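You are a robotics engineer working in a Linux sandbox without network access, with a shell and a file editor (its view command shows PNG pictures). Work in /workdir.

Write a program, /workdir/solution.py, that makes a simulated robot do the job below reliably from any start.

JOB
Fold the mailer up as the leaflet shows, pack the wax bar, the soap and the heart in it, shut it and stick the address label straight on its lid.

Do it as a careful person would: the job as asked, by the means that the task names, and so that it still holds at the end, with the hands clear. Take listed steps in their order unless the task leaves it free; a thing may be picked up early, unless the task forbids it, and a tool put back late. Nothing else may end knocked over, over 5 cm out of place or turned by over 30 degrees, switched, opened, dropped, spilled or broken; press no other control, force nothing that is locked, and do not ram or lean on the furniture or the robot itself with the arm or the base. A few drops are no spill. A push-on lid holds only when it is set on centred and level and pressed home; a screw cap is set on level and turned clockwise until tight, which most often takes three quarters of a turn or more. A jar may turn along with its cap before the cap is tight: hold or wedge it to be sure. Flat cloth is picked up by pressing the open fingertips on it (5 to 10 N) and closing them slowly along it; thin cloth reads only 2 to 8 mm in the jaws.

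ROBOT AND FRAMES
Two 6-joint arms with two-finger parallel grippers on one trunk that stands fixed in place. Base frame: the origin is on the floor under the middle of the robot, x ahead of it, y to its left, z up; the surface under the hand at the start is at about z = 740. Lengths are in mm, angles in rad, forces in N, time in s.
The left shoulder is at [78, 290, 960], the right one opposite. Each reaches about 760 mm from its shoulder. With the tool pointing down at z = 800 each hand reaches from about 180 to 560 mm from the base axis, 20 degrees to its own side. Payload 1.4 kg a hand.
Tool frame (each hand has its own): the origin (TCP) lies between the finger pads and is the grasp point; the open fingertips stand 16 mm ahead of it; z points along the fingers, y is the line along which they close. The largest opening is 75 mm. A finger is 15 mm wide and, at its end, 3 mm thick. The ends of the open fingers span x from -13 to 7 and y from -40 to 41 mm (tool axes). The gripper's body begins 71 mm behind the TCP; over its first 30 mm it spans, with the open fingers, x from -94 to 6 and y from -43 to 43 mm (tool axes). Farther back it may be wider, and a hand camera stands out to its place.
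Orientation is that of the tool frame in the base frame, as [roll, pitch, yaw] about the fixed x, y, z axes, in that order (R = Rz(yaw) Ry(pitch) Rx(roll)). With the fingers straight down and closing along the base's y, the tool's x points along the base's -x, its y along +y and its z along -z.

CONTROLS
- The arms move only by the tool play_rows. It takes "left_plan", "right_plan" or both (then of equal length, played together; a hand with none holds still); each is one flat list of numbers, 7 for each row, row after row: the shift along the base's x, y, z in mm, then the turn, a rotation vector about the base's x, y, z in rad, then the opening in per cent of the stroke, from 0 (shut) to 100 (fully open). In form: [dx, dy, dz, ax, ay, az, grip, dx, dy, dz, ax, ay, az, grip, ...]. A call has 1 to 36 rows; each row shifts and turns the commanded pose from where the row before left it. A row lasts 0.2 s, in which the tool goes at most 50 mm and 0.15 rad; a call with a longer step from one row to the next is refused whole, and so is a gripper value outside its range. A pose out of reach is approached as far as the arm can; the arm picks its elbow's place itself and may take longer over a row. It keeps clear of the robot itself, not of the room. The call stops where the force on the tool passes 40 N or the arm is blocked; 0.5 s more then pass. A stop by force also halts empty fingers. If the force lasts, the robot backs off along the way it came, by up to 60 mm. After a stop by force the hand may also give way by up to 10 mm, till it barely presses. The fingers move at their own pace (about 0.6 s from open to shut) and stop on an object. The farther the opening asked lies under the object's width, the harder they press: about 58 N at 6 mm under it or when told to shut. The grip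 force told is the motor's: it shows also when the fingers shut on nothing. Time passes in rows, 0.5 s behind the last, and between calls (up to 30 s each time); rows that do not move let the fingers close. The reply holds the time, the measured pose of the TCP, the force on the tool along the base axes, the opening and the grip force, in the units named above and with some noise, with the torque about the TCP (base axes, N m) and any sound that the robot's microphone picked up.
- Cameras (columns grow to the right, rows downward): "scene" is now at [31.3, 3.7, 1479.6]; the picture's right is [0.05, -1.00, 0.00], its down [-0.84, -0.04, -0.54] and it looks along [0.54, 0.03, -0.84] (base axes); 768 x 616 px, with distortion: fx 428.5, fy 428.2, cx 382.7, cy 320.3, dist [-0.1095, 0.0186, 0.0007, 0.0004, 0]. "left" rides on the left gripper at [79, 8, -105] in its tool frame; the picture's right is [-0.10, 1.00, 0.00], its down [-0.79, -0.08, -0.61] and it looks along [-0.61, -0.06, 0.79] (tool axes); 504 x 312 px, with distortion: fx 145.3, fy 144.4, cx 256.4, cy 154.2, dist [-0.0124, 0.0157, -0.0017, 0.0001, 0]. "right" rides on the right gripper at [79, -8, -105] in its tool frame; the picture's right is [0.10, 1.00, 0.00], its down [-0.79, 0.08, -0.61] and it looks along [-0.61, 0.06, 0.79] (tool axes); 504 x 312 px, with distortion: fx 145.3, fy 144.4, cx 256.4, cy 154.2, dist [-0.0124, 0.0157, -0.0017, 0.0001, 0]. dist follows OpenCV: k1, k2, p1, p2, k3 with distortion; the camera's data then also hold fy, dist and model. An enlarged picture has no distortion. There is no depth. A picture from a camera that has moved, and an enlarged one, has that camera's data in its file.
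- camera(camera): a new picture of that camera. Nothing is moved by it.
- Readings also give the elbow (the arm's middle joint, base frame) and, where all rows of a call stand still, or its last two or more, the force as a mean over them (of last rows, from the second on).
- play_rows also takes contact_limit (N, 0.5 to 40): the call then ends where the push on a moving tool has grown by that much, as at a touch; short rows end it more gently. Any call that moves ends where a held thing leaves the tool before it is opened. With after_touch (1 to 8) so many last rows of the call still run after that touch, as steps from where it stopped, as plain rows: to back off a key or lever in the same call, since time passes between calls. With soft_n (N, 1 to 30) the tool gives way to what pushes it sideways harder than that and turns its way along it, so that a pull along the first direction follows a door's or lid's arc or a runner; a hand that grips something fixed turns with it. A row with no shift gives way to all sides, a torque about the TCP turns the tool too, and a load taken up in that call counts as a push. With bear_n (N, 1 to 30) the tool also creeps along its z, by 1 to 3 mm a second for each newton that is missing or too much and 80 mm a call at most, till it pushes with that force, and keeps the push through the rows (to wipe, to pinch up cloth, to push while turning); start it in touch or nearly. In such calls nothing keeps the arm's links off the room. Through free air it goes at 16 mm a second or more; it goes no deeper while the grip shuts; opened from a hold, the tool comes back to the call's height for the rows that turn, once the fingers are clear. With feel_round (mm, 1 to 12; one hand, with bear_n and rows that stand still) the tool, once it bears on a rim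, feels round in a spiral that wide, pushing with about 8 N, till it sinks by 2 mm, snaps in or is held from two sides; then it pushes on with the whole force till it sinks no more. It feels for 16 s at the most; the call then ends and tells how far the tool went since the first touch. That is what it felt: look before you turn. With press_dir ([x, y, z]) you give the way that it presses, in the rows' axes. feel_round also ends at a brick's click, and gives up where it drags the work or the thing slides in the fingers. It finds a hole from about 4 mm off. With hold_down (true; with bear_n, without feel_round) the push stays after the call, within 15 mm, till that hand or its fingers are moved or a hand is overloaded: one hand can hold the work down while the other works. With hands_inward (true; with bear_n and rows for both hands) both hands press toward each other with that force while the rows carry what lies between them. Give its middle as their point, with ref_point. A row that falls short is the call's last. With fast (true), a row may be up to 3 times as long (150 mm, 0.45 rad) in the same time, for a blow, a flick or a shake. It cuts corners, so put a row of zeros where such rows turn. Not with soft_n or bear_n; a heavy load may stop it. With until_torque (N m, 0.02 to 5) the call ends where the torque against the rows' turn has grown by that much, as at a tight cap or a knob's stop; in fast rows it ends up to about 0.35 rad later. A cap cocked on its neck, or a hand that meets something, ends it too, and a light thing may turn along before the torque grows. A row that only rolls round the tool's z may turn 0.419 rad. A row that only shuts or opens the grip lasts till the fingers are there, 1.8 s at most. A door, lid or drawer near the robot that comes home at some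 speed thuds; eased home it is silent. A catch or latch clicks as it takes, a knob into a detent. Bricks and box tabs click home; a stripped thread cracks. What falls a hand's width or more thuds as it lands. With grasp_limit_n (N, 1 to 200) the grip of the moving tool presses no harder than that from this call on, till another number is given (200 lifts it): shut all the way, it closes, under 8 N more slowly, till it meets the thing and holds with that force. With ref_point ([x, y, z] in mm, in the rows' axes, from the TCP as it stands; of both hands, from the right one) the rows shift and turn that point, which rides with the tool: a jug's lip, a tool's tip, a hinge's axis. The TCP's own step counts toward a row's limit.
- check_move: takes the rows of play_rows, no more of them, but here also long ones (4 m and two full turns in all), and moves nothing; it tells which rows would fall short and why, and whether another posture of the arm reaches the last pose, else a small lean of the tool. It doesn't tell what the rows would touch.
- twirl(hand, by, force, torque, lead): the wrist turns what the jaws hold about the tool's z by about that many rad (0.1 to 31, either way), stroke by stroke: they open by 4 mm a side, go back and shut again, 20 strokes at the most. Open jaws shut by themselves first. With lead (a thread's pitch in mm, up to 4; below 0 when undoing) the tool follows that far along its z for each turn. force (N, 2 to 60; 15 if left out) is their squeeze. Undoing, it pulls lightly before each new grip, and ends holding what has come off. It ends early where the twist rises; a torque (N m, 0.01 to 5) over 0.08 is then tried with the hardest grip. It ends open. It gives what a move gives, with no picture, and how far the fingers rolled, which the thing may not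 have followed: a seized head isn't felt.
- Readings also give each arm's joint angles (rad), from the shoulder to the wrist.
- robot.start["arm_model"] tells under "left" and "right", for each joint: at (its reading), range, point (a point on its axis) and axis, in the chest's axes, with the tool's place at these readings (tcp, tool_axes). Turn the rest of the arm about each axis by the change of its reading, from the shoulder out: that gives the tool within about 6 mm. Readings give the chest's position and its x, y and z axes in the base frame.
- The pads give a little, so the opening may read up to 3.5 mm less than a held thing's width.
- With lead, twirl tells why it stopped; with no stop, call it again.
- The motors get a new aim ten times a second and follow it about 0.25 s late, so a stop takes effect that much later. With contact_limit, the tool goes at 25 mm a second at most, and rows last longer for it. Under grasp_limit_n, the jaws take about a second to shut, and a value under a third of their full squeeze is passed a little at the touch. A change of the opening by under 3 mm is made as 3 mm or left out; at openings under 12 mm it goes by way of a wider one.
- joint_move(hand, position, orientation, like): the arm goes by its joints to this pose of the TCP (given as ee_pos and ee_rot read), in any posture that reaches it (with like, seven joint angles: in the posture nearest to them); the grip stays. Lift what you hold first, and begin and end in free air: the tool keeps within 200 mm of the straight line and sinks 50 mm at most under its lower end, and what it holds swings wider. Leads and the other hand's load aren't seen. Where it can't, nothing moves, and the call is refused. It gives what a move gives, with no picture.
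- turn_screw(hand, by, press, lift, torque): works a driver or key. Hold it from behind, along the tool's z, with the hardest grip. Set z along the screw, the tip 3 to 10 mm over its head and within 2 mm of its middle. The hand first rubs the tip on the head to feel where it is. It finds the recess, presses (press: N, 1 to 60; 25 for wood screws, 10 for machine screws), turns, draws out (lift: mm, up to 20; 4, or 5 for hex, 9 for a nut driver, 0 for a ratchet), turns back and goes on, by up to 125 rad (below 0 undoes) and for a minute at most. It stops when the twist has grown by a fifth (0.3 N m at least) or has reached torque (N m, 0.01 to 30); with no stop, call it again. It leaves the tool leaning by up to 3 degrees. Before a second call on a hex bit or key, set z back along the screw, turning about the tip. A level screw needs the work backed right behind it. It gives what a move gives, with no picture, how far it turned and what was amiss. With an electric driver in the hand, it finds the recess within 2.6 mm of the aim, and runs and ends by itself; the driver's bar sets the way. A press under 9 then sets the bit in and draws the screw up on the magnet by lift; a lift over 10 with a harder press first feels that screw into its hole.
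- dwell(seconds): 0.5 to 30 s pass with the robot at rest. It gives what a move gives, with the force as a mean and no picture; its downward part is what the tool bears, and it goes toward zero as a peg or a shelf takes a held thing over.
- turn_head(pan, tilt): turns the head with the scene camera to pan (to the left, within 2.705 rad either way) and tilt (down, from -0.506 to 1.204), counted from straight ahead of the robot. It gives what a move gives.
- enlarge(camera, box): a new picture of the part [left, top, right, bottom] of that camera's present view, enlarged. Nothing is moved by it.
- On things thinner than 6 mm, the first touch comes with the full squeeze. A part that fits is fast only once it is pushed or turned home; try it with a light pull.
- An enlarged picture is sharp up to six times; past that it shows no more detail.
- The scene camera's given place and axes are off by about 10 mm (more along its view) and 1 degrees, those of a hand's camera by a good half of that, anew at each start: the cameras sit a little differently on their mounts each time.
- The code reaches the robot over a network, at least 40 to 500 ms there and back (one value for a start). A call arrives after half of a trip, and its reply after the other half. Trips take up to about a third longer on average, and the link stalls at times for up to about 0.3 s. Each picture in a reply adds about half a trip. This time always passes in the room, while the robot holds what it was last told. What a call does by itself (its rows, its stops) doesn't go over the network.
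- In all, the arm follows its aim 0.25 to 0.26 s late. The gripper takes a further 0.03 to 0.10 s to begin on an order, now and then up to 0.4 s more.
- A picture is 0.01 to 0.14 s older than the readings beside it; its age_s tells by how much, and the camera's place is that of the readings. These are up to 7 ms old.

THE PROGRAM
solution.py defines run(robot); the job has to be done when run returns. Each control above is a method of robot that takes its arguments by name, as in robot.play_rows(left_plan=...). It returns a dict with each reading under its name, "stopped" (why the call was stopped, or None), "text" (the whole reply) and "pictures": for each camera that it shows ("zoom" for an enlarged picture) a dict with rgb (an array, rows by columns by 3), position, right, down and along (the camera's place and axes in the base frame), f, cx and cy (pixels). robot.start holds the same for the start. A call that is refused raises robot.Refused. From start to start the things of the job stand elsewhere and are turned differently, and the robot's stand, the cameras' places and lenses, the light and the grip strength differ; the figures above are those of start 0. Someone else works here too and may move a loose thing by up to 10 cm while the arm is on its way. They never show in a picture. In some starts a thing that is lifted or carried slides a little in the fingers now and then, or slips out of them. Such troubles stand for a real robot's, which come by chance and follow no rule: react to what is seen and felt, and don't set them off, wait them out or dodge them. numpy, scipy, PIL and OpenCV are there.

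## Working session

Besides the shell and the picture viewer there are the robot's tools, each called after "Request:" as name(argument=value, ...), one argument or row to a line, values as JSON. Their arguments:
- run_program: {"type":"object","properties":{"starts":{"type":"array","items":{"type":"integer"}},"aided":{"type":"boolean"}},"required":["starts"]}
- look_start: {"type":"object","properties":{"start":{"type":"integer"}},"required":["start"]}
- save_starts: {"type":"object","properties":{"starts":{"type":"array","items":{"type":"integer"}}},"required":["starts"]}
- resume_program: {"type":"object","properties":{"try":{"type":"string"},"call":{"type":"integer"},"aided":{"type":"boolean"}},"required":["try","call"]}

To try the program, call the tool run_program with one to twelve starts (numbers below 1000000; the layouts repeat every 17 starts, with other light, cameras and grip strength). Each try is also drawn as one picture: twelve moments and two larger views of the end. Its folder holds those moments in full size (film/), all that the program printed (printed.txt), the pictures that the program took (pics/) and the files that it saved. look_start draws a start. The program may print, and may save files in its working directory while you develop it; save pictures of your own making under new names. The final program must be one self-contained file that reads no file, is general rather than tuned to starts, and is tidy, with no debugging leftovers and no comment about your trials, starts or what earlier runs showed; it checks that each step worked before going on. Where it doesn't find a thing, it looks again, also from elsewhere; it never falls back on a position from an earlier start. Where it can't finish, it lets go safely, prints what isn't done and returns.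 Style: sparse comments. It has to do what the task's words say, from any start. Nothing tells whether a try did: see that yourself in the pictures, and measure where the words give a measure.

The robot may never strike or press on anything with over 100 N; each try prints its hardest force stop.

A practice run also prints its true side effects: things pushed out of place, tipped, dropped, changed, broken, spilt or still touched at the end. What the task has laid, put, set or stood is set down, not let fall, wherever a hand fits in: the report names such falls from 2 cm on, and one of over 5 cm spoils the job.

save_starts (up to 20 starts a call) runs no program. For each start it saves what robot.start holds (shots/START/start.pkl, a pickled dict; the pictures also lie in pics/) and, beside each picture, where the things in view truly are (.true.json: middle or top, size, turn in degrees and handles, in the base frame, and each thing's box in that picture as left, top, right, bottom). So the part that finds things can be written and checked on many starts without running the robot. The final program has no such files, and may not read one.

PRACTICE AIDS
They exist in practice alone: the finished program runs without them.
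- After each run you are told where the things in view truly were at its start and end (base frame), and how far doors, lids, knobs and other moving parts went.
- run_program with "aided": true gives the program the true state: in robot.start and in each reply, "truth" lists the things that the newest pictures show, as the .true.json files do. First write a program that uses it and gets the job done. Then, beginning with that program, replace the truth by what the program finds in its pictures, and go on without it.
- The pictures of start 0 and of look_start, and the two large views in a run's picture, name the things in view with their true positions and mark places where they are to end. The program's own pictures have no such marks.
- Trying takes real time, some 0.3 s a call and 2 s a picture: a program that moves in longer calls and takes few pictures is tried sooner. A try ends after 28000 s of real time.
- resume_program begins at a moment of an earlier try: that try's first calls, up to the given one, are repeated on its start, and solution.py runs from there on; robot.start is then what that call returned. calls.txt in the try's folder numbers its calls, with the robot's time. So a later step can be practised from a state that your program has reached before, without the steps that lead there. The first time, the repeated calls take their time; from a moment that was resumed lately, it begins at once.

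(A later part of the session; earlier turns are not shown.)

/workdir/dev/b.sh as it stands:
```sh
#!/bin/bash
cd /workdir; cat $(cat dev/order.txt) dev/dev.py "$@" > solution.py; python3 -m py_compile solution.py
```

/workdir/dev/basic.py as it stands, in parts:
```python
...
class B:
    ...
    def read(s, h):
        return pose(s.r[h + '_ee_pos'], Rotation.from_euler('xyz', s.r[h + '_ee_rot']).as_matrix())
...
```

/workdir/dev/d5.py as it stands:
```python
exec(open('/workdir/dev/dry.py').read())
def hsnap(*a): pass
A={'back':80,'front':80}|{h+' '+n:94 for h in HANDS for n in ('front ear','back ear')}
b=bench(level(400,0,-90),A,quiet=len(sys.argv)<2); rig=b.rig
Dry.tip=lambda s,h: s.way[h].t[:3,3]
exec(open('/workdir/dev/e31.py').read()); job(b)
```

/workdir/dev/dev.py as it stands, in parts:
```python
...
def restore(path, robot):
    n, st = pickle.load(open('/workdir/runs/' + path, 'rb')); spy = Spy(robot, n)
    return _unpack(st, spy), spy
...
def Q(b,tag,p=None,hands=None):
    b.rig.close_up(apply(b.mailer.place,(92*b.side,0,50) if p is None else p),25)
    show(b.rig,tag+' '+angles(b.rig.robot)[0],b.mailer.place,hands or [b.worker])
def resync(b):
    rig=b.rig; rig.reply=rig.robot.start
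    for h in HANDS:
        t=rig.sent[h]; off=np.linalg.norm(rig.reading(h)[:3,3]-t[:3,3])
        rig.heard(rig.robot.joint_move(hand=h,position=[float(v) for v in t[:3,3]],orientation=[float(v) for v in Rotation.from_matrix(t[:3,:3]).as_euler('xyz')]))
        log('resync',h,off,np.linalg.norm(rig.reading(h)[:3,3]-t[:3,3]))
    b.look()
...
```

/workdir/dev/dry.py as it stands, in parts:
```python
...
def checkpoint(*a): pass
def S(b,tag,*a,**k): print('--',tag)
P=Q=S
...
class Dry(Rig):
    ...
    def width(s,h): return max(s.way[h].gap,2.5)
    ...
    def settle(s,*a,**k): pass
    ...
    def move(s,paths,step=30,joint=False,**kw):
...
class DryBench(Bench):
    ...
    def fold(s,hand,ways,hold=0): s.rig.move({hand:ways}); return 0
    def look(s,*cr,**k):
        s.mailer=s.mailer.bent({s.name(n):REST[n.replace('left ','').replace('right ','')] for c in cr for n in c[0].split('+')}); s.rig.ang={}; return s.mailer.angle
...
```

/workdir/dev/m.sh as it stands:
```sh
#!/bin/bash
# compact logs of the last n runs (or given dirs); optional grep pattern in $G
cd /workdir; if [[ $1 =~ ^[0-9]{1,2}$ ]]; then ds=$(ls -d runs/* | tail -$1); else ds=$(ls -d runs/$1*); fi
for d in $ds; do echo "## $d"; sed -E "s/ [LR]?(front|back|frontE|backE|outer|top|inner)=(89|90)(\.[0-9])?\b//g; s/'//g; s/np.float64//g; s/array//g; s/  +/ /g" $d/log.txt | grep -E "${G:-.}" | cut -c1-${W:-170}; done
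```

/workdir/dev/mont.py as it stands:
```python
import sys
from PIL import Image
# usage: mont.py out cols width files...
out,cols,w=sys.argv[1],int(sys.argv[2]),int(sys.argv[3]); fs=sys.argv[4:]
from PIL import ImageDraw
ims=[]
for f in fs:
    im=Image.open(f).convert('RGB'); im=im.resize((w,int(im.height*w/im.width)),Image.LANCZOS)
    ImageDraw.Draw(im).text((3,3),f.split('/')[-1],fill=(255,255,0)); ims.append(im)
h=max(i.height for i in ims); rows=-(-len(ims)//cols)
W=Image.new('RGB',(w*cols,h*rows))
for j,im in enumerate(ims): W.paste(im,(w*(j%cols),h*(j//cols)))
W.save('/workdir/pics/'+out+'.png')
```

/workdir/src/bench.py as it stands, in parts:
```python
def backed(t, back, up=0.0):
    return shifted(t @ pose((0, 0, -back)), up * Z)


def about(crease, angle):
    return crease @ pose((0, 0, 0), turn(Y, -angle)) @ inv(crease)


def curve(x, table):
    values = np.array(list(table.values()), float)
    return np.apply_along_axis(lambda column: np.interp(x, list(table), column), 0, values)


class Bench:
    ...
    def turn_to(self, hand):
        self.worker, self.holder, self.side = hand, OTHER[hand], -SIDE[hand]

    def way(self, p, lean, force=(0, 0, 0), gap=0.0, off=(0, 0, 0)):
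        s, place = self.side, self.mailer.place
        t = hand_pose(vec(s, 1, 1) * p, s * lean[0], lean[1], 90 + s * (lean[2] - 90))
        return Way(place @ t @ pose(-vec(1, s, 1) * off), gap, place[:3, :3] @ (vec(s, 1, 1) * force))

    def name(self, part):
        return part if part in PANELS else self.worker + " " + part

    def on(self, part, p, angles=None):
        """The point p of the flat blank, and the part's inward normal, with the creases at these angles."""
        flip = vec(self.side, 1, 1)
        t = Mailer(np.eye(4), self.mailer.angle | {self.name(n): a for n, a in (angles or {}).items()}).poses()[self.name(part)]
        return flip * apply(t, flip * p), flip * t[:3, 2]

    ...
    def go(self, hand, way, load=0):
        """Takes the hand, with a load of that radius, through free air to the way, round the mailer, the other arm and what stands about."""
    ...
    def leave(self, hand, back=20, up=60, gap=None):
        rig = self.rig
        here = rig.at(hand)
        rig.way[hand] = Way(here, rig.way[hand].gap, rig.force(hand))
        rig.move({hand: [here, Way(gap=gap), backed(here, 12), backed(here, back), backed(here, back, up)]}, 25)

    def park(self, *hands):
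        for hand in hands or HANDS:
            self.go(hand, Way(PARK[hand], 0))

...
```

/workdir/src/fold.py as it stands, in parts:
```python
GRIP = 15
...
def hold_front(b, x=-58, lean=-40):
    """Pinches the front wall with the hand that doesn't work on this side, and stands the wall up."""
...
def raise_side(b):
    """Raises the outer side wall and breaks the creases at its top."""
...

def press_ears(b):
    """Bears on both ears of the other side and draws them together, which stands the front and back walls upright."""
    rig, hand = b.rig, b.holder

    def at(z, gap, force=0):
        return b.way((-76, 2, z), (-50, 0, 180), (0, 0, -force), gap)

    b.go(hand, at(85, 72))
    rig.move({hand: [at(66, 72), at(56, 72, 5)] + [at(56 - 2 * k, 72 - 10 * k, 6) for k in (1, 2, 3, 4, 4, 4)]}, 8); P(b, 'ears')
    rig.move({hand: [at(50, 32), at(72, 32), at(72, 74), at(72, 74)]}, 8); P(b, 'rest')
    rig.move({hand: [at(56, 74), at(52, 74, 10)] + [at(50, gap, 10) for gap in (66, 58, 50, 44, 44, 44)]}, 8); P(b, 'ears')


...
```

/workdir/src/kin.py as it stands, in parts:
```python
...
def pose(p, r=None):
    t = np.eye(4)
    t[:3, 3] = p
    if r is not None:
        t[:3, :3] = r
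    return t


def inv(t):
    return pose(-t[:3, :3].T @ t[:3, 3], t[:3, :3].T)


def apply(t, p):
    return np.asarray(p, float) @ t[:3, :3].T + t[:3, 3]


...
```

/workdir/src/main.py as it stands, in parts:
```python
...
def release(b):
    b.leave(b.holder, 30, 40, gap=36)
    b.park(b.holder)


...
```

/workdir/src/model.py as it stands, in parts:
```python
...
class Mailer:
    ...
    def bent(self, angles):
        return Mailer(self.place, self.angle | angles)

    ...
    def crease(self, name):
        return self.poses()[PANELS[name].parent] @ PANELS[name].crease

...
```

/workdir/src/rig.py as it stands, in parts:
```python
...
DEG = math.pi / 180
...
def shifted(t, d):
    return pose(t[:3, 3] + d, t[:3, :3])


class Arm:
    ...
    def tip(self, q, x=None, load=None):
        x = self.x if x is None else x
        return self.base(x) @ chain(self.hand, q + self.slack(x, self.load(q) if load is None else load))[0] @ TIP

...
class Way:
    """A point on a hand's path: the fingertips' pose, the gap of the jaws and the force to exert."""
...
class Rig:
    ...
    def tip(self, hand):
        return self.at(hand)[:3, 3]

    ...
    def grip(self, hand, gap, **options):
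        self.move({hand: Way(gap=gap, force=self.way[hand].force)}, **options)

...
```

Request:
resume_program(
  try="063_start4",
  call=225,
  aided=true,
)

```text
start 4: the program ran to its end; ended at 559 s after 80 calls; force stops 0; side effects: order box is still touched; order box left side is still touched; order box left inner is still touched; order box right front ear is still touched; order box right back ear is still touched; picture: runs/064_start4/film.png
truly, at the start (base frame, mm): mailer middle [386.0, -65.0, 741.0], turned -15.0 degrees; wax bar middle [228.0, 450.0, 748.0], turned -87.0 degrees; mailer inside top [387.0, -61.0, 743.0], turned -15.0 degrees; soap middle [506.0, 306.0, 748.0], turned 0.0 degrees; heart middle [272.0, 283.0, 748.0], turned 176.0 degrees; address label middle [385.0, -379.0, 815.0], turned -63.0 degrees; mailer front wall middle [364.0, -153.0, 741.0], turned to 0.0 degrees (shut 90.0, open 0.0); mailer left lid wing middle [325.0, 137.0, 741.0], turned to 0.0 degrees (shut 90.0, open 0.0); mailer left front ear middle [247.0, -121.0, 741.0], turned to -0.0 degrees (shut 90.0, open 0.0); mailer left outer wall middle [261.0, -33.0, 741.0], turned to -0.0 degrees (shut 90.0, open 0.0); mailer tuck flap middle [453.0, 191.0, 741.0], turned to -0.0 degrees (shut 90.0, open 0.0); mailer left wall top middle [227.0, -24.0, 741.0], turned to 0.0 degrees (shut 90.0, open 0.0); mailer lid middle [431.0, 109.0, 741.0], turned to -0.0 degrees (shut 90.0, open 0.0); mailer back wall middle [409.0, 23.0, 741.0], turned to -0.0 degrees (shut 90.0, open 0.0); mailer left inner wall middle [194.0, -15.0, 741.0], turned to 0.0 degrees (shut 90.0, open 0.0); mailer left back ear middle [291.0, 52.0, 741.0], turned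 to 0.0 degrees (shut 90.0, open 0.0)
truly, at the end (base frame, mm): mailer middle [411.0, -5.0, 741.0], turned -90.0 degrees; mailer inside top [415.0, -5.0, 743.0], turned -90.0 degrees; soap middle [561.0, 452.0, 748.0], turned 18.0 degrees; heart middle [581.0, 355.0, 748.0], turned 93.0 degrees; address label middle [385.0, -379.0, 815.0], turned -63.0 degrees; mailer left outer wall middle [411.0, 93.0, 773.0], turned to 89.9 degrees (shut 90.0, open 0.0); mailer left front ear middle [379.0, 90.0, 772.0], turned to 89.6 degrees (shut 90.0, open 0.0); mailer left inner wall middle [411.0, 87.0, 775.0], turned to 100.7 degrees (shut 90.0, open 0.0); mailer right back ear middle [451.0, -116.0, 772.0], turned to 51.2 degrees (shut 90.0, open 0.0); mailer right front ear middle [377.0, -108.0, 772.0], turned to 70.8 degrees (shut 90.0, open 0.0); mailer left wall top middle [411.0, 90.0, 805.0], turned to 79.6 degrees (shut 90.0, open 0.0); mailer right outer wall middle [411.0, -135.0, 742.0], turned to 0.1 degrees (shut 90.0, open 0.0); mailer right wall top middle [411.0, -170.0, 742.0], turned to 0.1 degrees (shut 90.0, open 0.0); mailer right lid wing middle [476.0, -115.0, 863.0], turned to 0.0 degrees (shut 90.0, open 0.0); mailer front wall middle [352.0, -5.0, 773.0], turned to 89.6 degrees (shut 90.0, open 0.0); mailer back wall middle [471.0, -5.0, 773.0], turned to 87.9 degrees (shut 90.0, open 0.0)
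truly, parts that move: mailer front wall turns from 90 (shut) to 0 (open) degrees: 0 at the start, 0 to 137.1 on the way, 89.6 at the end; mailer left lid wing turns from 90 (shut) to 0 (open) degrees: 0 at the start, 0 to 0 on the way, 0 at the end; mailer left front ear turns from 90 (shut) to 0 (open) degrees: -0 at the start, -4.8 to 168.2 on the way, 89.6 at the end; mailer left outer wall turns from 90 (shut) to 0 (open) degrees: -0 at the start, -0 to 90.7 on the way, 89.9 at the end; mailer tuck flap turns from 90 (shut) to 0 (open) degrees: -0 at the start, -1.9 to 3.5 on the way, -0.5 at the end; mailer left wall top turns from 90 (shut) to 0 (open) degrees: 0 at the start, 0 to 82.8 on the way, 79.6 at the end; mailer lid turns from 90 (shut) to 0 (open) degrees: -0 at the start, -8.4 to 11.6 on the way, -0.5 at the end; mailer back wall turns from 90 (shut) to 0 (open) degrees: -0 at the start, -0 to 142.9 on the way, 87.9 at the end
```

```bash
cd /workdir; W=230 dev/m.sh 1; ls runs/064_start4/s*.jpg; python3 dev/mont.py a 3 520 $(ls runs/064_start4/s*.jpg | tail -3)
```

```text
## runs/064_start4
resync left 5.86 2.75
resync right 2.42 1.69
look 0.96 [399.0 1.4 -89.4] front=79.6 back=66.1 lid=1.0 tuck=-2.0 LfrontE=98.8 LbackE=93.8 RfrontE=94.7 RbackE=92.2 LfrontE=98 RfrontE=95 @=(410, 3, 741, -89, 0)
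look 0.95 [402.1 2.0 -89.6] front=86.4 back=66.1 lid=1.0 tuck=-2.0 LfrontE=98.8 LbackE=93.8 RfrontE=94.7 RbackE=92.2 front=86 RbackE=92 back=66 LbackE=94 @=(412, 4, 743, -89, 1)
237 under front=81 Router=5 @=(411, 3, 757, -89, 8) L[-212.7 -38.7 5.6] e[-0.7 -0.7 -1.4] f[-0.1 0. 0.3] g0.0
239 down front=87 Linner=3 Ltop=4 Louter=7 Router=1 @=(411, 1, 742, -89, 0) L[-212.8 -39. 5.5] e[-0.8 -1. -1.5] f[-0. 0.1 0.3] g0.0
253 up Ltop=44 Linner=56 Louter=91 LbackE=97 @=(411, 1, 741, -89, 0) L[-79.7 -34. 56.8] e[-0.8 0.2 2.8] f[ 0.2 0.4 -5.1] g57.3
255 rest Linner=29 Ltop=26 Louter=51 @=(411, 1, 742, -89, 0) L[-176.1 -35.7 135.6] e[ 0.3 -0.7 -0.4] f[-0.3 -0. 0.3] g21.3
look 0.88 [400.3 1.7 -89.8] front=79.4 back=66.5 lid=1.0 tuck=-2.0 LfrontE=98.8 LbackE=93.8 Louter=46.5 Ltop=55.9 Linner=59.4 RfrontE=94.7 RbackE=92.2 @=(411, 4, 741, -89, 0)
CHECKPOINT raised call 259 t 507.9
go right 6 0.0
264 ears RbackE=94 front=84 back=81 L[-449.8 -159.3 220.6] e[-0.9 -0.5 0.6] f[ 0.1 0. -0.4] g0.0 R[71.4 -1.1 53. ] e[-4.6 -3.1 5. ] f[-0.3 0.8 -7.3] g45.4
268 rest RbackE=92 RfrontE=93 front=80 L[-449.8 -159.3 220.6] e[-0.9 -0.5 0.6] f[ 0.1 0. -0.4] g0.0 R[73.3 1.4 73.4] e[-2.7 -0.6 1.4] f[ 0.2 0.4 -0. ] g74.2
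272 ears RbackE=83 RfrontE=87 back=92 front=87 L[-449.9 -159.4 220.6] e[-1. -0.6 0.6] f[ 0.1 0. -0.4] g0.0 R[75.7 2.2 50.8] e[-0.3 0.2 0.8] f[ -0.4 0.1 -10.2] g43.6
275 cup Ltop=35 Linner=39 Louter=86 LbackE=94 @=(410, 3, 742, -89, 0) L[-80.9 -37.2 69.1] e[-1.6 -2.2 0.2] f[ 2.9 0.1 -1.7] g55.0
 TEXT 279 the left forearm leant on something, up to 10 N
280 over Ltop=60 Linner=66 RbackE=85 front=82 @=(412, 1, 742, -90, 0) L[-76.9 -33.1 42.4] e[3. 1.9 5.5] f[ 2. 0.9 -5.7] g41.1
282 low LfrontE=93 Linner=81 Ltop=83 front=84 @=(413, -3, 741, -91, 0) L[-84. -29.6 17.5] e[8.8 5.4 6.5] f[ 0.2 0.2 -3. ] g31.0
284 shut Linner=108 RbackE=69 RfrontE=81 Ltop=72 @=(413, -6, 741, -90, 0) L[-86. -32.3 13.5] e[8. 2.7 1.5] f[ 0.2 -0.4 0. ] g8.8
286 shut @=(412, -6, 741, -90, 0) L[-86.1 -32.1 13.6] e[7.9 2.9 1.6] f[ 0.2 -0.3 -0. ] g8.8
CHECKPOINT squeezed call 286 t 544.8
288 open L[-89.6 -32.7 13.2] e[4.4 2.3 1.2] f[-0.5 -0.2 -0.2] g15.0
290 leaned RbackE=66 RfrontE=79 @=(413, -6, 742, -90, 0) L[-87.8 -2.5 22.2] e[ 0.3 -2.5 -1.8] f[-0.3 -0.1 0.5] g14.8
290 leaned L[-87.8 -2.5 22.2] e[ 0.3 -2.5 -1.8] f[-0.3 -0.1 0.5] g14.8 R[83.7 5.7 42.6] e[ 7.7 3.7 -7.4] f[-1. -0.9 -7.8] g43.9
291 snap 3 
293 grip Linner=106 Ltop=74 RbackE=60 RfrontE=75 @=(412, -5, 742, -90, 0) L[-88.4 -2.9 22.1] e[-0.3 -2.9 -1.9] f[-0.1 0.2 0.2] g9.3
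295 z18 f3 RbackE=58 @=(412, -5, 741, -90, 0) L[-88.5 -2.5 20.6] e[-0.3 -2.5 2.6] f[ 0.5 2.3 -6.6] g9.3
297 z12 f6 RfrontE=73 L[-87.8 -2.2 18.8] e[ 0.4 -2.2 6.8] f[ 1.1 4.6 -13.3] g9.4
299 z8 f12 Linner=101 RbackE=52 RfrontE=71 Ltop=79 @=(411, -5, 741, -90, 0) L[-86.3 -4.7 7.7] e[ 1.9 -4.7 -0.3] f[ 0.1 1.5 -14.2] g9.3
301 z8 f20 L[-87.6 -5.2 6. ] e[ 0.5 -5.2 -2. ] f[ -0.4 0.2 -20.9] g9.3
 TEXT 302 left hand out of reach, approached as far as the arm can: row 1 (row 1: the arm would meet the robots body; short by 6.0 mm and 0.017 rad)
303 z8 f28 L[-91.1 -13.1 0.7] e[ -4.9 -10.3 -7. ] f[0. 0. 0.] g9.3
303 pressed L[-91.1 -13.1 0.7] e[ -4.9 -10.3 -7. ] f[0. 0. 0.] g9.3 R[85.3 5.6 39.7] e[ 9.3 3.6 -10.3] f[-0.4 -1.4 -6.7] g43.9
304 snap 4 
305 hsnap 5 
runs/064_start4/s00.jpg
runs/064_start4/s01.jpg
runs/064_start4/s02.jpg
runs/064_start4/s03.jpg
runs/064_start4/s04.jpg
runs/064_start4/s05.jpg
```

View /workdir/pics/a.png

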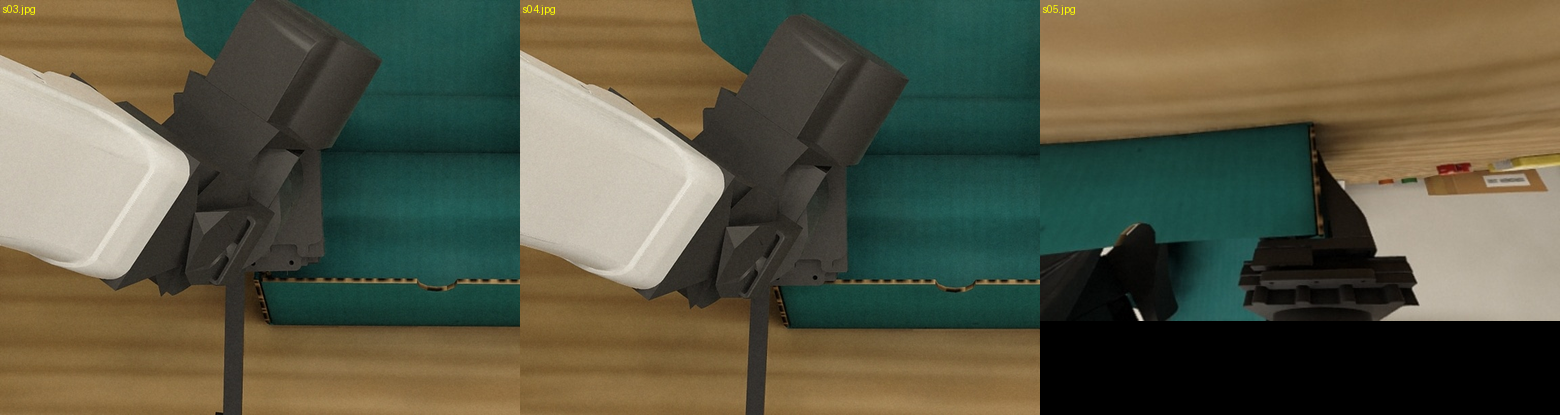

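```bash
cd /workdir && python3 - <<'E'
s=open('src/fold.py').read()
i=s.index('def press_ears(b):')
s=s[:i]+'''def hold_ears(b):
    """Draws the other side's ears together and down, which stands the front and back walls upright, and keeps hold of them."""
    rig, hand = b.rig, b.holder

    def across(z, gap, force=0):
        return b.way((-76, 2, z), (-50, 0, 180), (0, 0, -force), gap)

    def along(z, gap, force=0):
        return b.way((-91, 11, z), (-4, -35, -90), (0, 0, -force), gap)

    b.go(hand, across(85, 72))
    rig.move({hand: [across(66, 72), across(56, 72, 5)] + [across(56 - 2 * k, 72 - 10 * k, 6) for k in (1, 2, 3, 4, 4, 4)]}, 8, grasp_limit_n=GRIP); P(b, 'ears')
    rig.move({hand: [across(50, 32), across(85, 32)]}, 8); P(b, 'rest')
    b.go(hand, along(90, 46))
    rig.move({hand: along(20, 46)}, 12)
    for z in (24, None):
        rig.grip(hand, 0, grasp_limit_n=5); P(b, 'pinch')
        rig.move({hand: along(7, 0, 14)}, 3); P(b, 'down')
        if z:
            rig.move({hand: [along(7, 0), along(7, 14), along(7, 14), along(z, 14)]}, 8); P(b, 'up')
    rig.move({hand: along(7, 0, 12)}, grasp_limit_n=20)


def roll_side(b):
    """Holds the outer wall shut with one finger, rolls the inner wall over with the other and draws its tabs into the slots."""
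    rig, hand = b.rig, b.worker

    def cup(over, outer=90, force=(-2, 0, -3)):
        top = min(0.65 * over, 90)
        angles = {"outer": outer, "top": top, "inner": over - top}
        inner = b.on("inner", (207, -35, 0), angles)[0]
        outer = b.on("outer", (98.25 + curve(over, {50: 54, 90: 42, 135: 28, 160: 22}), -35, 0), angles)[0]
        dx, _, dz = outer - inner
        return b.way((inner + outer) / 2, (math.degrees(math.atan2(-dz, dx)), -12, -90), force, math.hypot(dx, dz))

    def astride(gap, z, lean=0, force=(-0.5, 0, 0)):
        return b.way((98.5 + (62 - z) * max(-lean, 0) * DEG - max(gap, 9) / 2, -35, z), (lean, -12, -90), force, gap)

    first = cup(60, 85, (0, 0, 0))
    before = pose(apply(about(b.mailer.crease(b.name("outer")), b.mailer.angle[b.name("outer")] - 95), first.t[:3, 3]), first.t[:3, :3])
    b.go(hand, Way(backed(before, 25, 30), 70))
    rig.move({hand: [before, first, cup(65, 90, (-2, 0, -1))]}, 10, grasp_limit_n=25); Q(b, 'cup')
    b.fold(hand, [cup(over) for over in range(80, 129, 16)], 0); Q(b, 'over')
    rig.move({hand: [astride(44, 26, 12), astride(40, 13), astride(40, 13, -11), astride(31, 13, -11)]}, 5); Q(b, 'low')
    for _ in range(3):
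        rig.move({hand: [astride(22, 13, -9), astride(12, 13.5, -5), astride(0, 14, -1), astride(0, 14, 2), astride(0, 14, 2)] + [astride(0, 14)] * 3}, 2); Q(b, 'shut')
        if rig.width(hand) < 11:
            break
    wall = apply(inv(b.mailer.place), rig.tip(hand))[0] * b.side

    def along(z, gap, force=0):
        return b.way((wall, -35, z), (0, -12, -90), (0, 0, -force), gap)

    for z in (22, 30):
        rig.move({hand: [Way(gap=0)] * 4}, grasp_limit_n=9); Q(b, 'light')
        rig.move({hand: along(4, 0, 21)}, 3); Q(b, 'down')
        rig.move({hand: [along(5, 0)] + [along(5, 16)] * 2 + [along(z, 16)]}, 8); Q(b, 'open')
    rig.move({hand: [along(30, 60), b.way((110, -35, 125), (15, -12, -90), gap=70)]}, 12); Q(b, 'off')


def seat_side(b):
    """Presses on the side wall's top till the tabs click."""
    rig, hand = b.rig, b.worker

    def at(z, force=0):
        return b.way((95, -22, z), (-2, -18, 0), (0, 0, -force))

    b.go(hand, at(90))
    rig.move({hand: at(74)}, 8)
    rig.settle(hand, at(74).t[:3, 3])
    rig.move({hand: [Way(shifted(rig.way[hand].t, -9 * Z), force=-f * Z) for f in (0, 5)]}, 6); Q(b, 'on')
    for force in (12, 19, 26):
        rig.move({hand: Way(force=-force * Z)}); Q(b, 'f%d' % force)
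    b.leave(hand); Q(b, 'off')
'''
open('src/fold.py','w').write(s)
E
cat > dev/e31.py <<'E'
def job(b):
    rig=b.rig
    b.turn_to(L)
    hold_front(b, -20)
    b.look(("front", 70, 100))
    raise_side(b)
    release(b)
    b.park(L)
    b.mailer=b.mailer.bent({'left top':26,'left inner':29})
    b.look(("outer", 20, 90), ("front", 70, 100), ("back", 55, 95))
    checkpoint('raised',[b],rig.robot)
    hold_ears(b); S(b,'held'); b.mailer=b.mailer.bent({'front':90,'back':90}); b.look()
    roll_side(b)
    b.park(L)
    b.mailer=b.mailer.bent({'left front ear':90,'left back ear':90})
    b.look(("outer+top+inner", 40, 90))
    seat_side(b)
    b.leave(R,gap=30)
    b.park()
    b.look(("front", 70, 100), ("back", 55, 100))
    checkpoint('left_wall',[b],rig.robot)
def run(robot):
    (b,),robot=restore('063_start4/cp_ears.pkl',robot); resync(b); job(b)
E
python3 dev/d5.py 2>&1 | sed -E 's/(, )?L:left (inner|front ear|back ear|top|outer) -[0-9]+//g; s/(, )?R:right (front|back) ear -[0-9]+//g' | awk 'NF>9 || /^--/' | grep -E "^--|[a-z] -[0-9]" | uniq | tail -50 | cut -c1-170
```

```text
L[-88 -35  13] q[ 39  40 100  37 106  38]  , R:right wing -5, R:lid -4
L[-92 -35  13] q[ 38  40 101  36 106  38]  , R:right wing -5, R:lid -4
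-- low
L[-95 -35  13] q[ 37  38 103  34 105  36]  , R:right wing -5, R:lid -4
L[-97 -35  14] q[ 35  36 107  30 101  35]  , R:right wing -5
L[-95 -35  14] q[ 34  34 110  26  98  33]  , R:right wing -5
L[-94 -35  14] q[ 33  33 112  24  95  32]  , R:right wing -5
L[-94 -35  14] q[ 34  34 111  25  97  33]  , R:right wing -5
-- shut
L[-94 -35  14] q[ 34  34 111  25  97  33]  , R:right wing -5
-- light
L[-94 -35   4] q[ 34  35 111  24  97  33]  , R:right wing -5
-- down
L[-94 -35   5] q[ 34  35 111  24  97  33]  , R:right wing -5
L[-94 -35   5] q[ 34  35 111  24  97  33]  , R:right wing -5, R:lid -4
L[-94 -35  22] q[ 34  33 110  27  97  33]  , R:right wing -5, R:lid -4
-- open
L[-94 -35  22] q[ 34  33 110  27  97  33]  , R:right wing -5
-- light
L[-94 -35   4] q[ 34  35 111  24  97  33]  , R:right wing -5
-- down
L[-94 -35   5] q[ 34  35 111  24  97  33]  , R:right wing -5
L[-94 -35   5] q[ 34  35 111  24  97  33]  , R:right wing -5, R:lid -4
L[-94 -35  30] q[ 34  32 110  28  97  33]  , R:right wing -5, R:lid -4
-- open
L[-94 -35  30] q[ 34  32 110  28  97  33]  , R:right wing -5, R:lid -4
L[-110  -35  125] q[ 25  15 112  36  81  26]  , R:right wing -5, R:lid -4
-- off
L[-450 -160  220] q[-39   1 104  75  90  -4] J , R:right wing -5, R:lid -4
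L[-227  -45  206] q[ 23   6 103  63  98 -30] J , R:right wing -5, R:lid -4
L[-83  16 167] q[ 40  17 101  37 102 -39] J , R:right wing -5, R:lid -4
L[-95 -22  90] q[ 44  25 109  35 104 -47] J , R:right wing -5, R:lid -4
L[-95 -22  74] q[ 44  27 110  31 104 -47]  , R:right wing -5, R:lid -4
L[-95 -22  65] q[ 44  28 111  30 104 -47]  , R:right wing -5, R:lid -4
-- on
L[-95 -22  65] q[ 44  28 111  30 104 -47]  , R:right wing -5, R:lid -4
-- f12
L[-95 -22  65] q[ 44  28 111  30 104 -47]  , R:right wing -5, R:lid -4
-- f19
L[-95 -22  65] q[ 44  28 111  30 104 -47]  , R:right wing -5, R:lid -4
-- f26
L[-95 -22  65] q[ 44  28 111  30 104 -47]  , R:right wing -5, R:lid -4
L[-95 -26  76] q[ 45  26 111  32 104 -47]  , R:right wing -5, R:lid -4
L[-94 -28  84] q[ 45  25 110  33 104 -46]  , R:right wing -5, R:lid -4
L[-94 -28 144] q[ 45  19 103  46 104 -46]  , R:right wing -5, R:lid -4
-- off
R[91 11  7] q[ 35  31 127 -10 106  30]  , R:right wing -5, R:lid -4
R[91 11  7] q[ 35  31 127 -10 106  30]  R:right wing -5, R:lid -3
R[92  4 17] q[ 35  28 128  -8 106  31]  R:right wing -1, R:lid -0
R[ 436 -175  529] q[-30 -24  61  82  99 -10] J R room -2
```

```bash
cd /workdir && sed -i 's/(-4, -35, -90), (0, 0, -force), gap)/(-4, -37, -90), (0, 0, -force), gap)/' src/fold.py && python3 dev/d5.py 2>&1 | grep -E "trunk|table|room|apart|go " | cut -c1-190 | uniq | head -20; dev/b.sh dev/e31.py
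```

```text
go right 12 0.0
R[ 426 -185  350] q[-36 -27  98  82  84 -45] J R room -2
go right 1 0.0
go left 8 0.0
go right 15 0.0
R[ 436 -175  528] q[-30 -24  61  82  99 -10] J R room -2
```

Request:
resume_program(
  try="063_start4",
  call=225,
  aided=true,
)

```text
start 4: the program ran to its end; ended at 628 s after 116 calls; force stops 0; side effects: none; picture: runs/065_start4/film.png
truly, at the start (base frame, mm): mailer middle [386.0, -65.0, 741.0], turned -15.0 degrees; wax bar middle [228.0, 450.0, 748.0], turned -87.0 degrees; mailer inside top [387.0, -61.0, 743.0], turned -15.0 degrees; soap middle [506.0, 306.0, 748.0], turned 0.0 degrees; heart middle [272.0, 283.0, 748.0], turned 176.0 degrees; address label middle [385.0, -379.0, 815.0], turned -63.0 degrees; mailer front wall middle [364.0, -153.0, 741.0], turned to 0.0 degrees (shut 90.0, open 0.0); mailer left lid wing middle [325.0, 137.0, 741.0], turned to 0.0 degrees (shut 90.0, open 0.0); mailer left front ear middle [247.0, -121.0, 741.0], turned to -0.0 degrees (shut 90.0, open 0.0); mailer left outer wall middle [261.0, -33.0, 741.0], turned to -0.0 degrees (shut 90.0, open 0.0); mailer tuck flap middle [453.0, 191.0, 741.0], turned to -0.0 degrees (shut 90.0, open 0.0); mailer left wall top middle [227.0, -24.0, 741.0], turned to 0.0 degrees (shut 90.0, open 0.0); mailer lid middle [431.0, 109.0, 741.0], turned to -0.0 degrees (shut 90.0, open 0.0); mailer back wall middle [409.0, 23.0, 741.0], turned to -0.0 degrees (shut 90.0, open 0.0); mailer left inner wall middle [194.0, -15.0, 741.0], turned to 0.0 degrees (shut 90.0, open 0.0); mailer left back ear middle [291.0, 52.0, 741.0], turned to 0.0 degrees (shut 90.0, open 0.0)
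truly, at the end (base frame, mm): mailer middle [412.0, -3.0, 741.0], turned -90.0 degrees; wax bar middle [228.0, 450.0, 748.0], turned -87.0 degrees; mailer inside top [416.0, -3.0, 743.0], turned -90.0 degrees; soap middle [561.0, 452.0, 748.0], turned 18.0 degrees; heart middle [581.0, 355.0, 748.0], turned 93.0 degrees; address label middle [385.0, -379.0, 815.0], turned -63.0 degrees; label feeder middle [422.0, -361.0, 777.0], turned -63.0 degrees; mailer right inner wall middle [413.0, -202.0, 742.0], turned to 0.1 degrees (shut 90.0, open 0.0); mailer right wall top middle [413.0, -167.0, 742.0], turned to 0.3 degrees (shut 90.0, open 0.0); mailer left wall top middle [412.0, 136.0, 793.0], turned to 33.9 degrees (shut 90.0, open 0.0); mailer left inner wall middle [412.0, 108.0, 810.0], turned to 71.5 degrees (shut 90.0, open 0.0); mailer right front ear middle [374.0, -99.0, 776.0], turned to 87.4 degrees (shut 90.0, open 0.0); mailer right outer wall middle [412.0, -133.0, 742.0], turned to 0.1 degrees (shut 90.0, open 0.0); mailer right lid wing middle [492.0, -113.0, 861.0], turned to 0.0 degrees (shut 90.0, open 0.0); mailer left outer wall middle [412.0, 116.0, 766.0], turned to 50.2 degrees (shut 90.0, open 0.0); mailer left front ear middle [373.0, 90.0, 776.0], turned to 94.3 degrees (shut 90.0, open 0.0)
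truly, parts that move: mailer front wall turns from 90 (shut) to 0 (open) degrees: 0 at the start, 0 to 87 on the way, 79.8 at the end; mailer left lid wing turns from 90 (shut) to 0 (open) degrees: 0 at the start, -1.4 to 0 on the way, -1.4 at the end; mailer left front ear turns from 90 (shut) to 0 (open) degrees: -0 at the start, -0 to 98.1 on the way, 94.3 at the end; mailer left outer wall turns from 90 (shut) to 0 (open) degrees: -0 at the start, -0 to 90.7 on the way, 50.2 at the end; mailer tuck flap turns from 90 (shut) to 0 (open) degrees: -0 at the start, -0.5 to -0 on the way, -0.1 at the end; mailer left wall top turns from 90 (shut) to 0 (open) degrees: 0 at the start, 0 to 60.3 on the way, 33.9 at the end; mailer lid turns from 90 (shut) to 0 (open) degrees: -0 at the start, -1.5 to 0.3 on the way, -1.3 at the end; mailer back wall turns from 90 (shut) to 0 (open) degrees: -0 at the start, -0 to 92.1 on the way, 80.9 at the end
```

```bash
cd /workdir; W=200 dev/m.sh 1 | sed -n '/raised/,$p' | sed -E 's/L\[-4[0-9. -]+\] e[^R]*R/R/'; d=$(ls -d runs/* | tail -1); python3 dev/mont.py a 4 400 $(ls $d/s*.jpg | tail -4)
```

```text
CHECKPOINT raised call 259 t 508.2
go right 6 0.0
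264 ears RfrontE=93 back=84 front=85 R[73.7 0.4 50.4] e[-2.3 -1.6 2.4] f[ 0. 0.1 -6.5] g32.1
268 rest back=81 front=80 R[75. 0.5 84.7] e[-1. -1.5 -0.3] f[0.1 0.4 0.1] g32.5
go right 2 0.0
274 pinch Router=3 @=(412, 5, 747, -90, 3) R[93.9 8.5 18.2] e[ 2.9 -2.5 -1.8] f[-0.3 -0.4 0. ] g2.2
278 down RfrontE=85 RbackE=86 front=85 @=(412, 5, 746, -90, 2) @=(412, 5, 746, -90, 3) R[93.3 6.5 9.5] e[ 2.3 -4.5 2.5] f[ -1.3 3. -19.5] g
282 up Router=0 front=80 back=81 @=(414, 5, 741, -90, 0) R[91. 9.8 23.8] e[-0. -1.2 -0.2] f[-0.1 0.1 -0.4] g14.5
286 pinch RfrontE=87 RbackE=88 Router=3 @=(415, 8, 746, -90, 3) R[91.4 9.5 24. ] e[ 0.4 -1.5 -0. ] f[-0.4 0.6 -0.9] g2.7
290 down RfrontE=84 RbackE=85 front=86 back=92 @=(409, 6, 747, -89, 3) R[94. 2.4 5. ] e[ 3. -8.6 -2. ] f[ -0.6 2.5 -17.4] g3.3
291 held R[93.6 3.2 6.1] e[ 2.6 -7.8 -0.9] f[ -1. 2.9 -16.1] g3.0
292 snap 3 
look 0.51 [395.3 2.6 -92.4] lid=1.0 tuck=-2.0 LfrontE=98.8 LbackE=93.8 Louter=50.4 Ltop=26.0 Linner=29.0 RfrontE=94.7 RbackE=92.2 
296 cup Ltop=38 Linner=42 Louter=84 LbackE=93 @=(408, 6, 746, -89, 3) L[-80. -34.6 72.8] e[-0.7 0.4 3.9] f[ 4. 0.6 -3.3] g53.9
301 over RfrontE=86 Ltop=54 Router=0 Linner=75 @=(407, 3, 742, -88, 0) L[-76.3 -34.8 42.9] e[3.5 0.2 5.9] f[ 2.1 1.3 -6.3] g40.4
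 TEXT 302 the left forearm leant on something, up to 17 N
303 low Linner=108 RbackE=88 Ltop=57 LbackE=91 @=(412, -3, 743, -90, 1) L[-83. -26.7 15.6] e[9.4 8.3 2.6] f[-0.5 -0.6 -0.6] g30.4
305 shut Linner=121 Ltop=59 @=(412, -3, 742, -90, 0) L[-87.3 -27.6 13.9] e[ 6.7 7.4 -0.1] f[-0.4 -1.4 1.8] g8.7
307 light L[-88.2 -26.7 14.2] e[5.8 8.3 0.2] f[-0.5 -1.3 1.4] g8.7
309 down Linner=119 @=(412, -3, 741, -90, 0) L[-85.9 -28.5 10.8] e[1.4 6.5 6.8] f[ 0.4 -0.1 -24. ] g8.5
311 open RfrontE=88 Router=2 Ltop=54 @=(412, -3, 744, -90, 2) L[-83.8 -29.5 22.1] e[3.5 5.5 0.1] f[-0.4 -0.7 0.9] g15.6
313 light Linner=121 Ltop=58 @=(412, -3, 744, -90, 1) L[-86.2 -30.6 22.7] e[1.1 4.4 0.7] f[ 0.2 -0.6 0.1] g8.8
315 down Linner=119 Router=0 Ltop=60 @=(412, -3, 741, -90, 0) L[-88.4 -32.9 13.8] e[-1.1 2.1 9.8] f[ 0.9 0.7 -26.6] g8.7
317 open Router=2 Ltop=53 @=(412, -3, 744, -90, 2) L[-83.5 -32.4 29.3] e[ 3.8 2.6 -0.7] f[-0.5 -0.3 0.8] g15.8
319 off Router=0 Linner=72 Ltop=34 LfrontE=87 @=(412, -3, 742, -90, 0) L[-110.8 -36.5 125.1] e[-0.8 -1.5 0.1] f[ 0.4 0.1 -0.3] g70.3
look 0.59 [401.8 -5.8 -91.0] lid=1.0 tuck=-2.0 Louter=47.6 Ltop=54.7 Linner=56.6 RfrontE=94.7 RbackE=92.2 lid=-2
328 on Linner=83 Ltop=37 Louter=49 @=(412, -3, 741, -90, 0) L[-93.6 -21.4 68.6] e[ 2. -0.5 3.1] f[-0.5 0.7 -6.5] g0.0
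330 f12 L[-92.5 -21.3 68.1] e[ 3.1 -0.4 2.6] f[ -0.3 0.4 -13.5] g0.0
332 f19 Linner=85 LfrontE=91 L[-93.9 -20.8 68.1] e[1.7 0. 2.5] f[ -0. 0.2 -20.4] g0.0
334 f26 Linner=87 Ltop=34 L[-95.9 -21.4 65.8] e[-0.3 -0.6 0.3] f[ 0.1 -0.7 -26.4] g0.0
336 off Linner=72 @=(412, -2, 742, -90, 0) L[-95.1 -26.6 145.3] e[0.1 1.1 0.5] f[ 0. -0. -0.] g0.0
go right 15 0.0
look 0.83 [401.4 -4.5 -90.6] front=79.2 back=80.1 lid=1.0 tuck=-2.0 Louter=47.6 Ltop=54.7 Linner=56.6 RfrontE=94.7 RbackE=92.2 LfrontE=94 @=(412, -3, 741, -90, 0)
CHECKPOINT left_wall call 341 t 627.5
```

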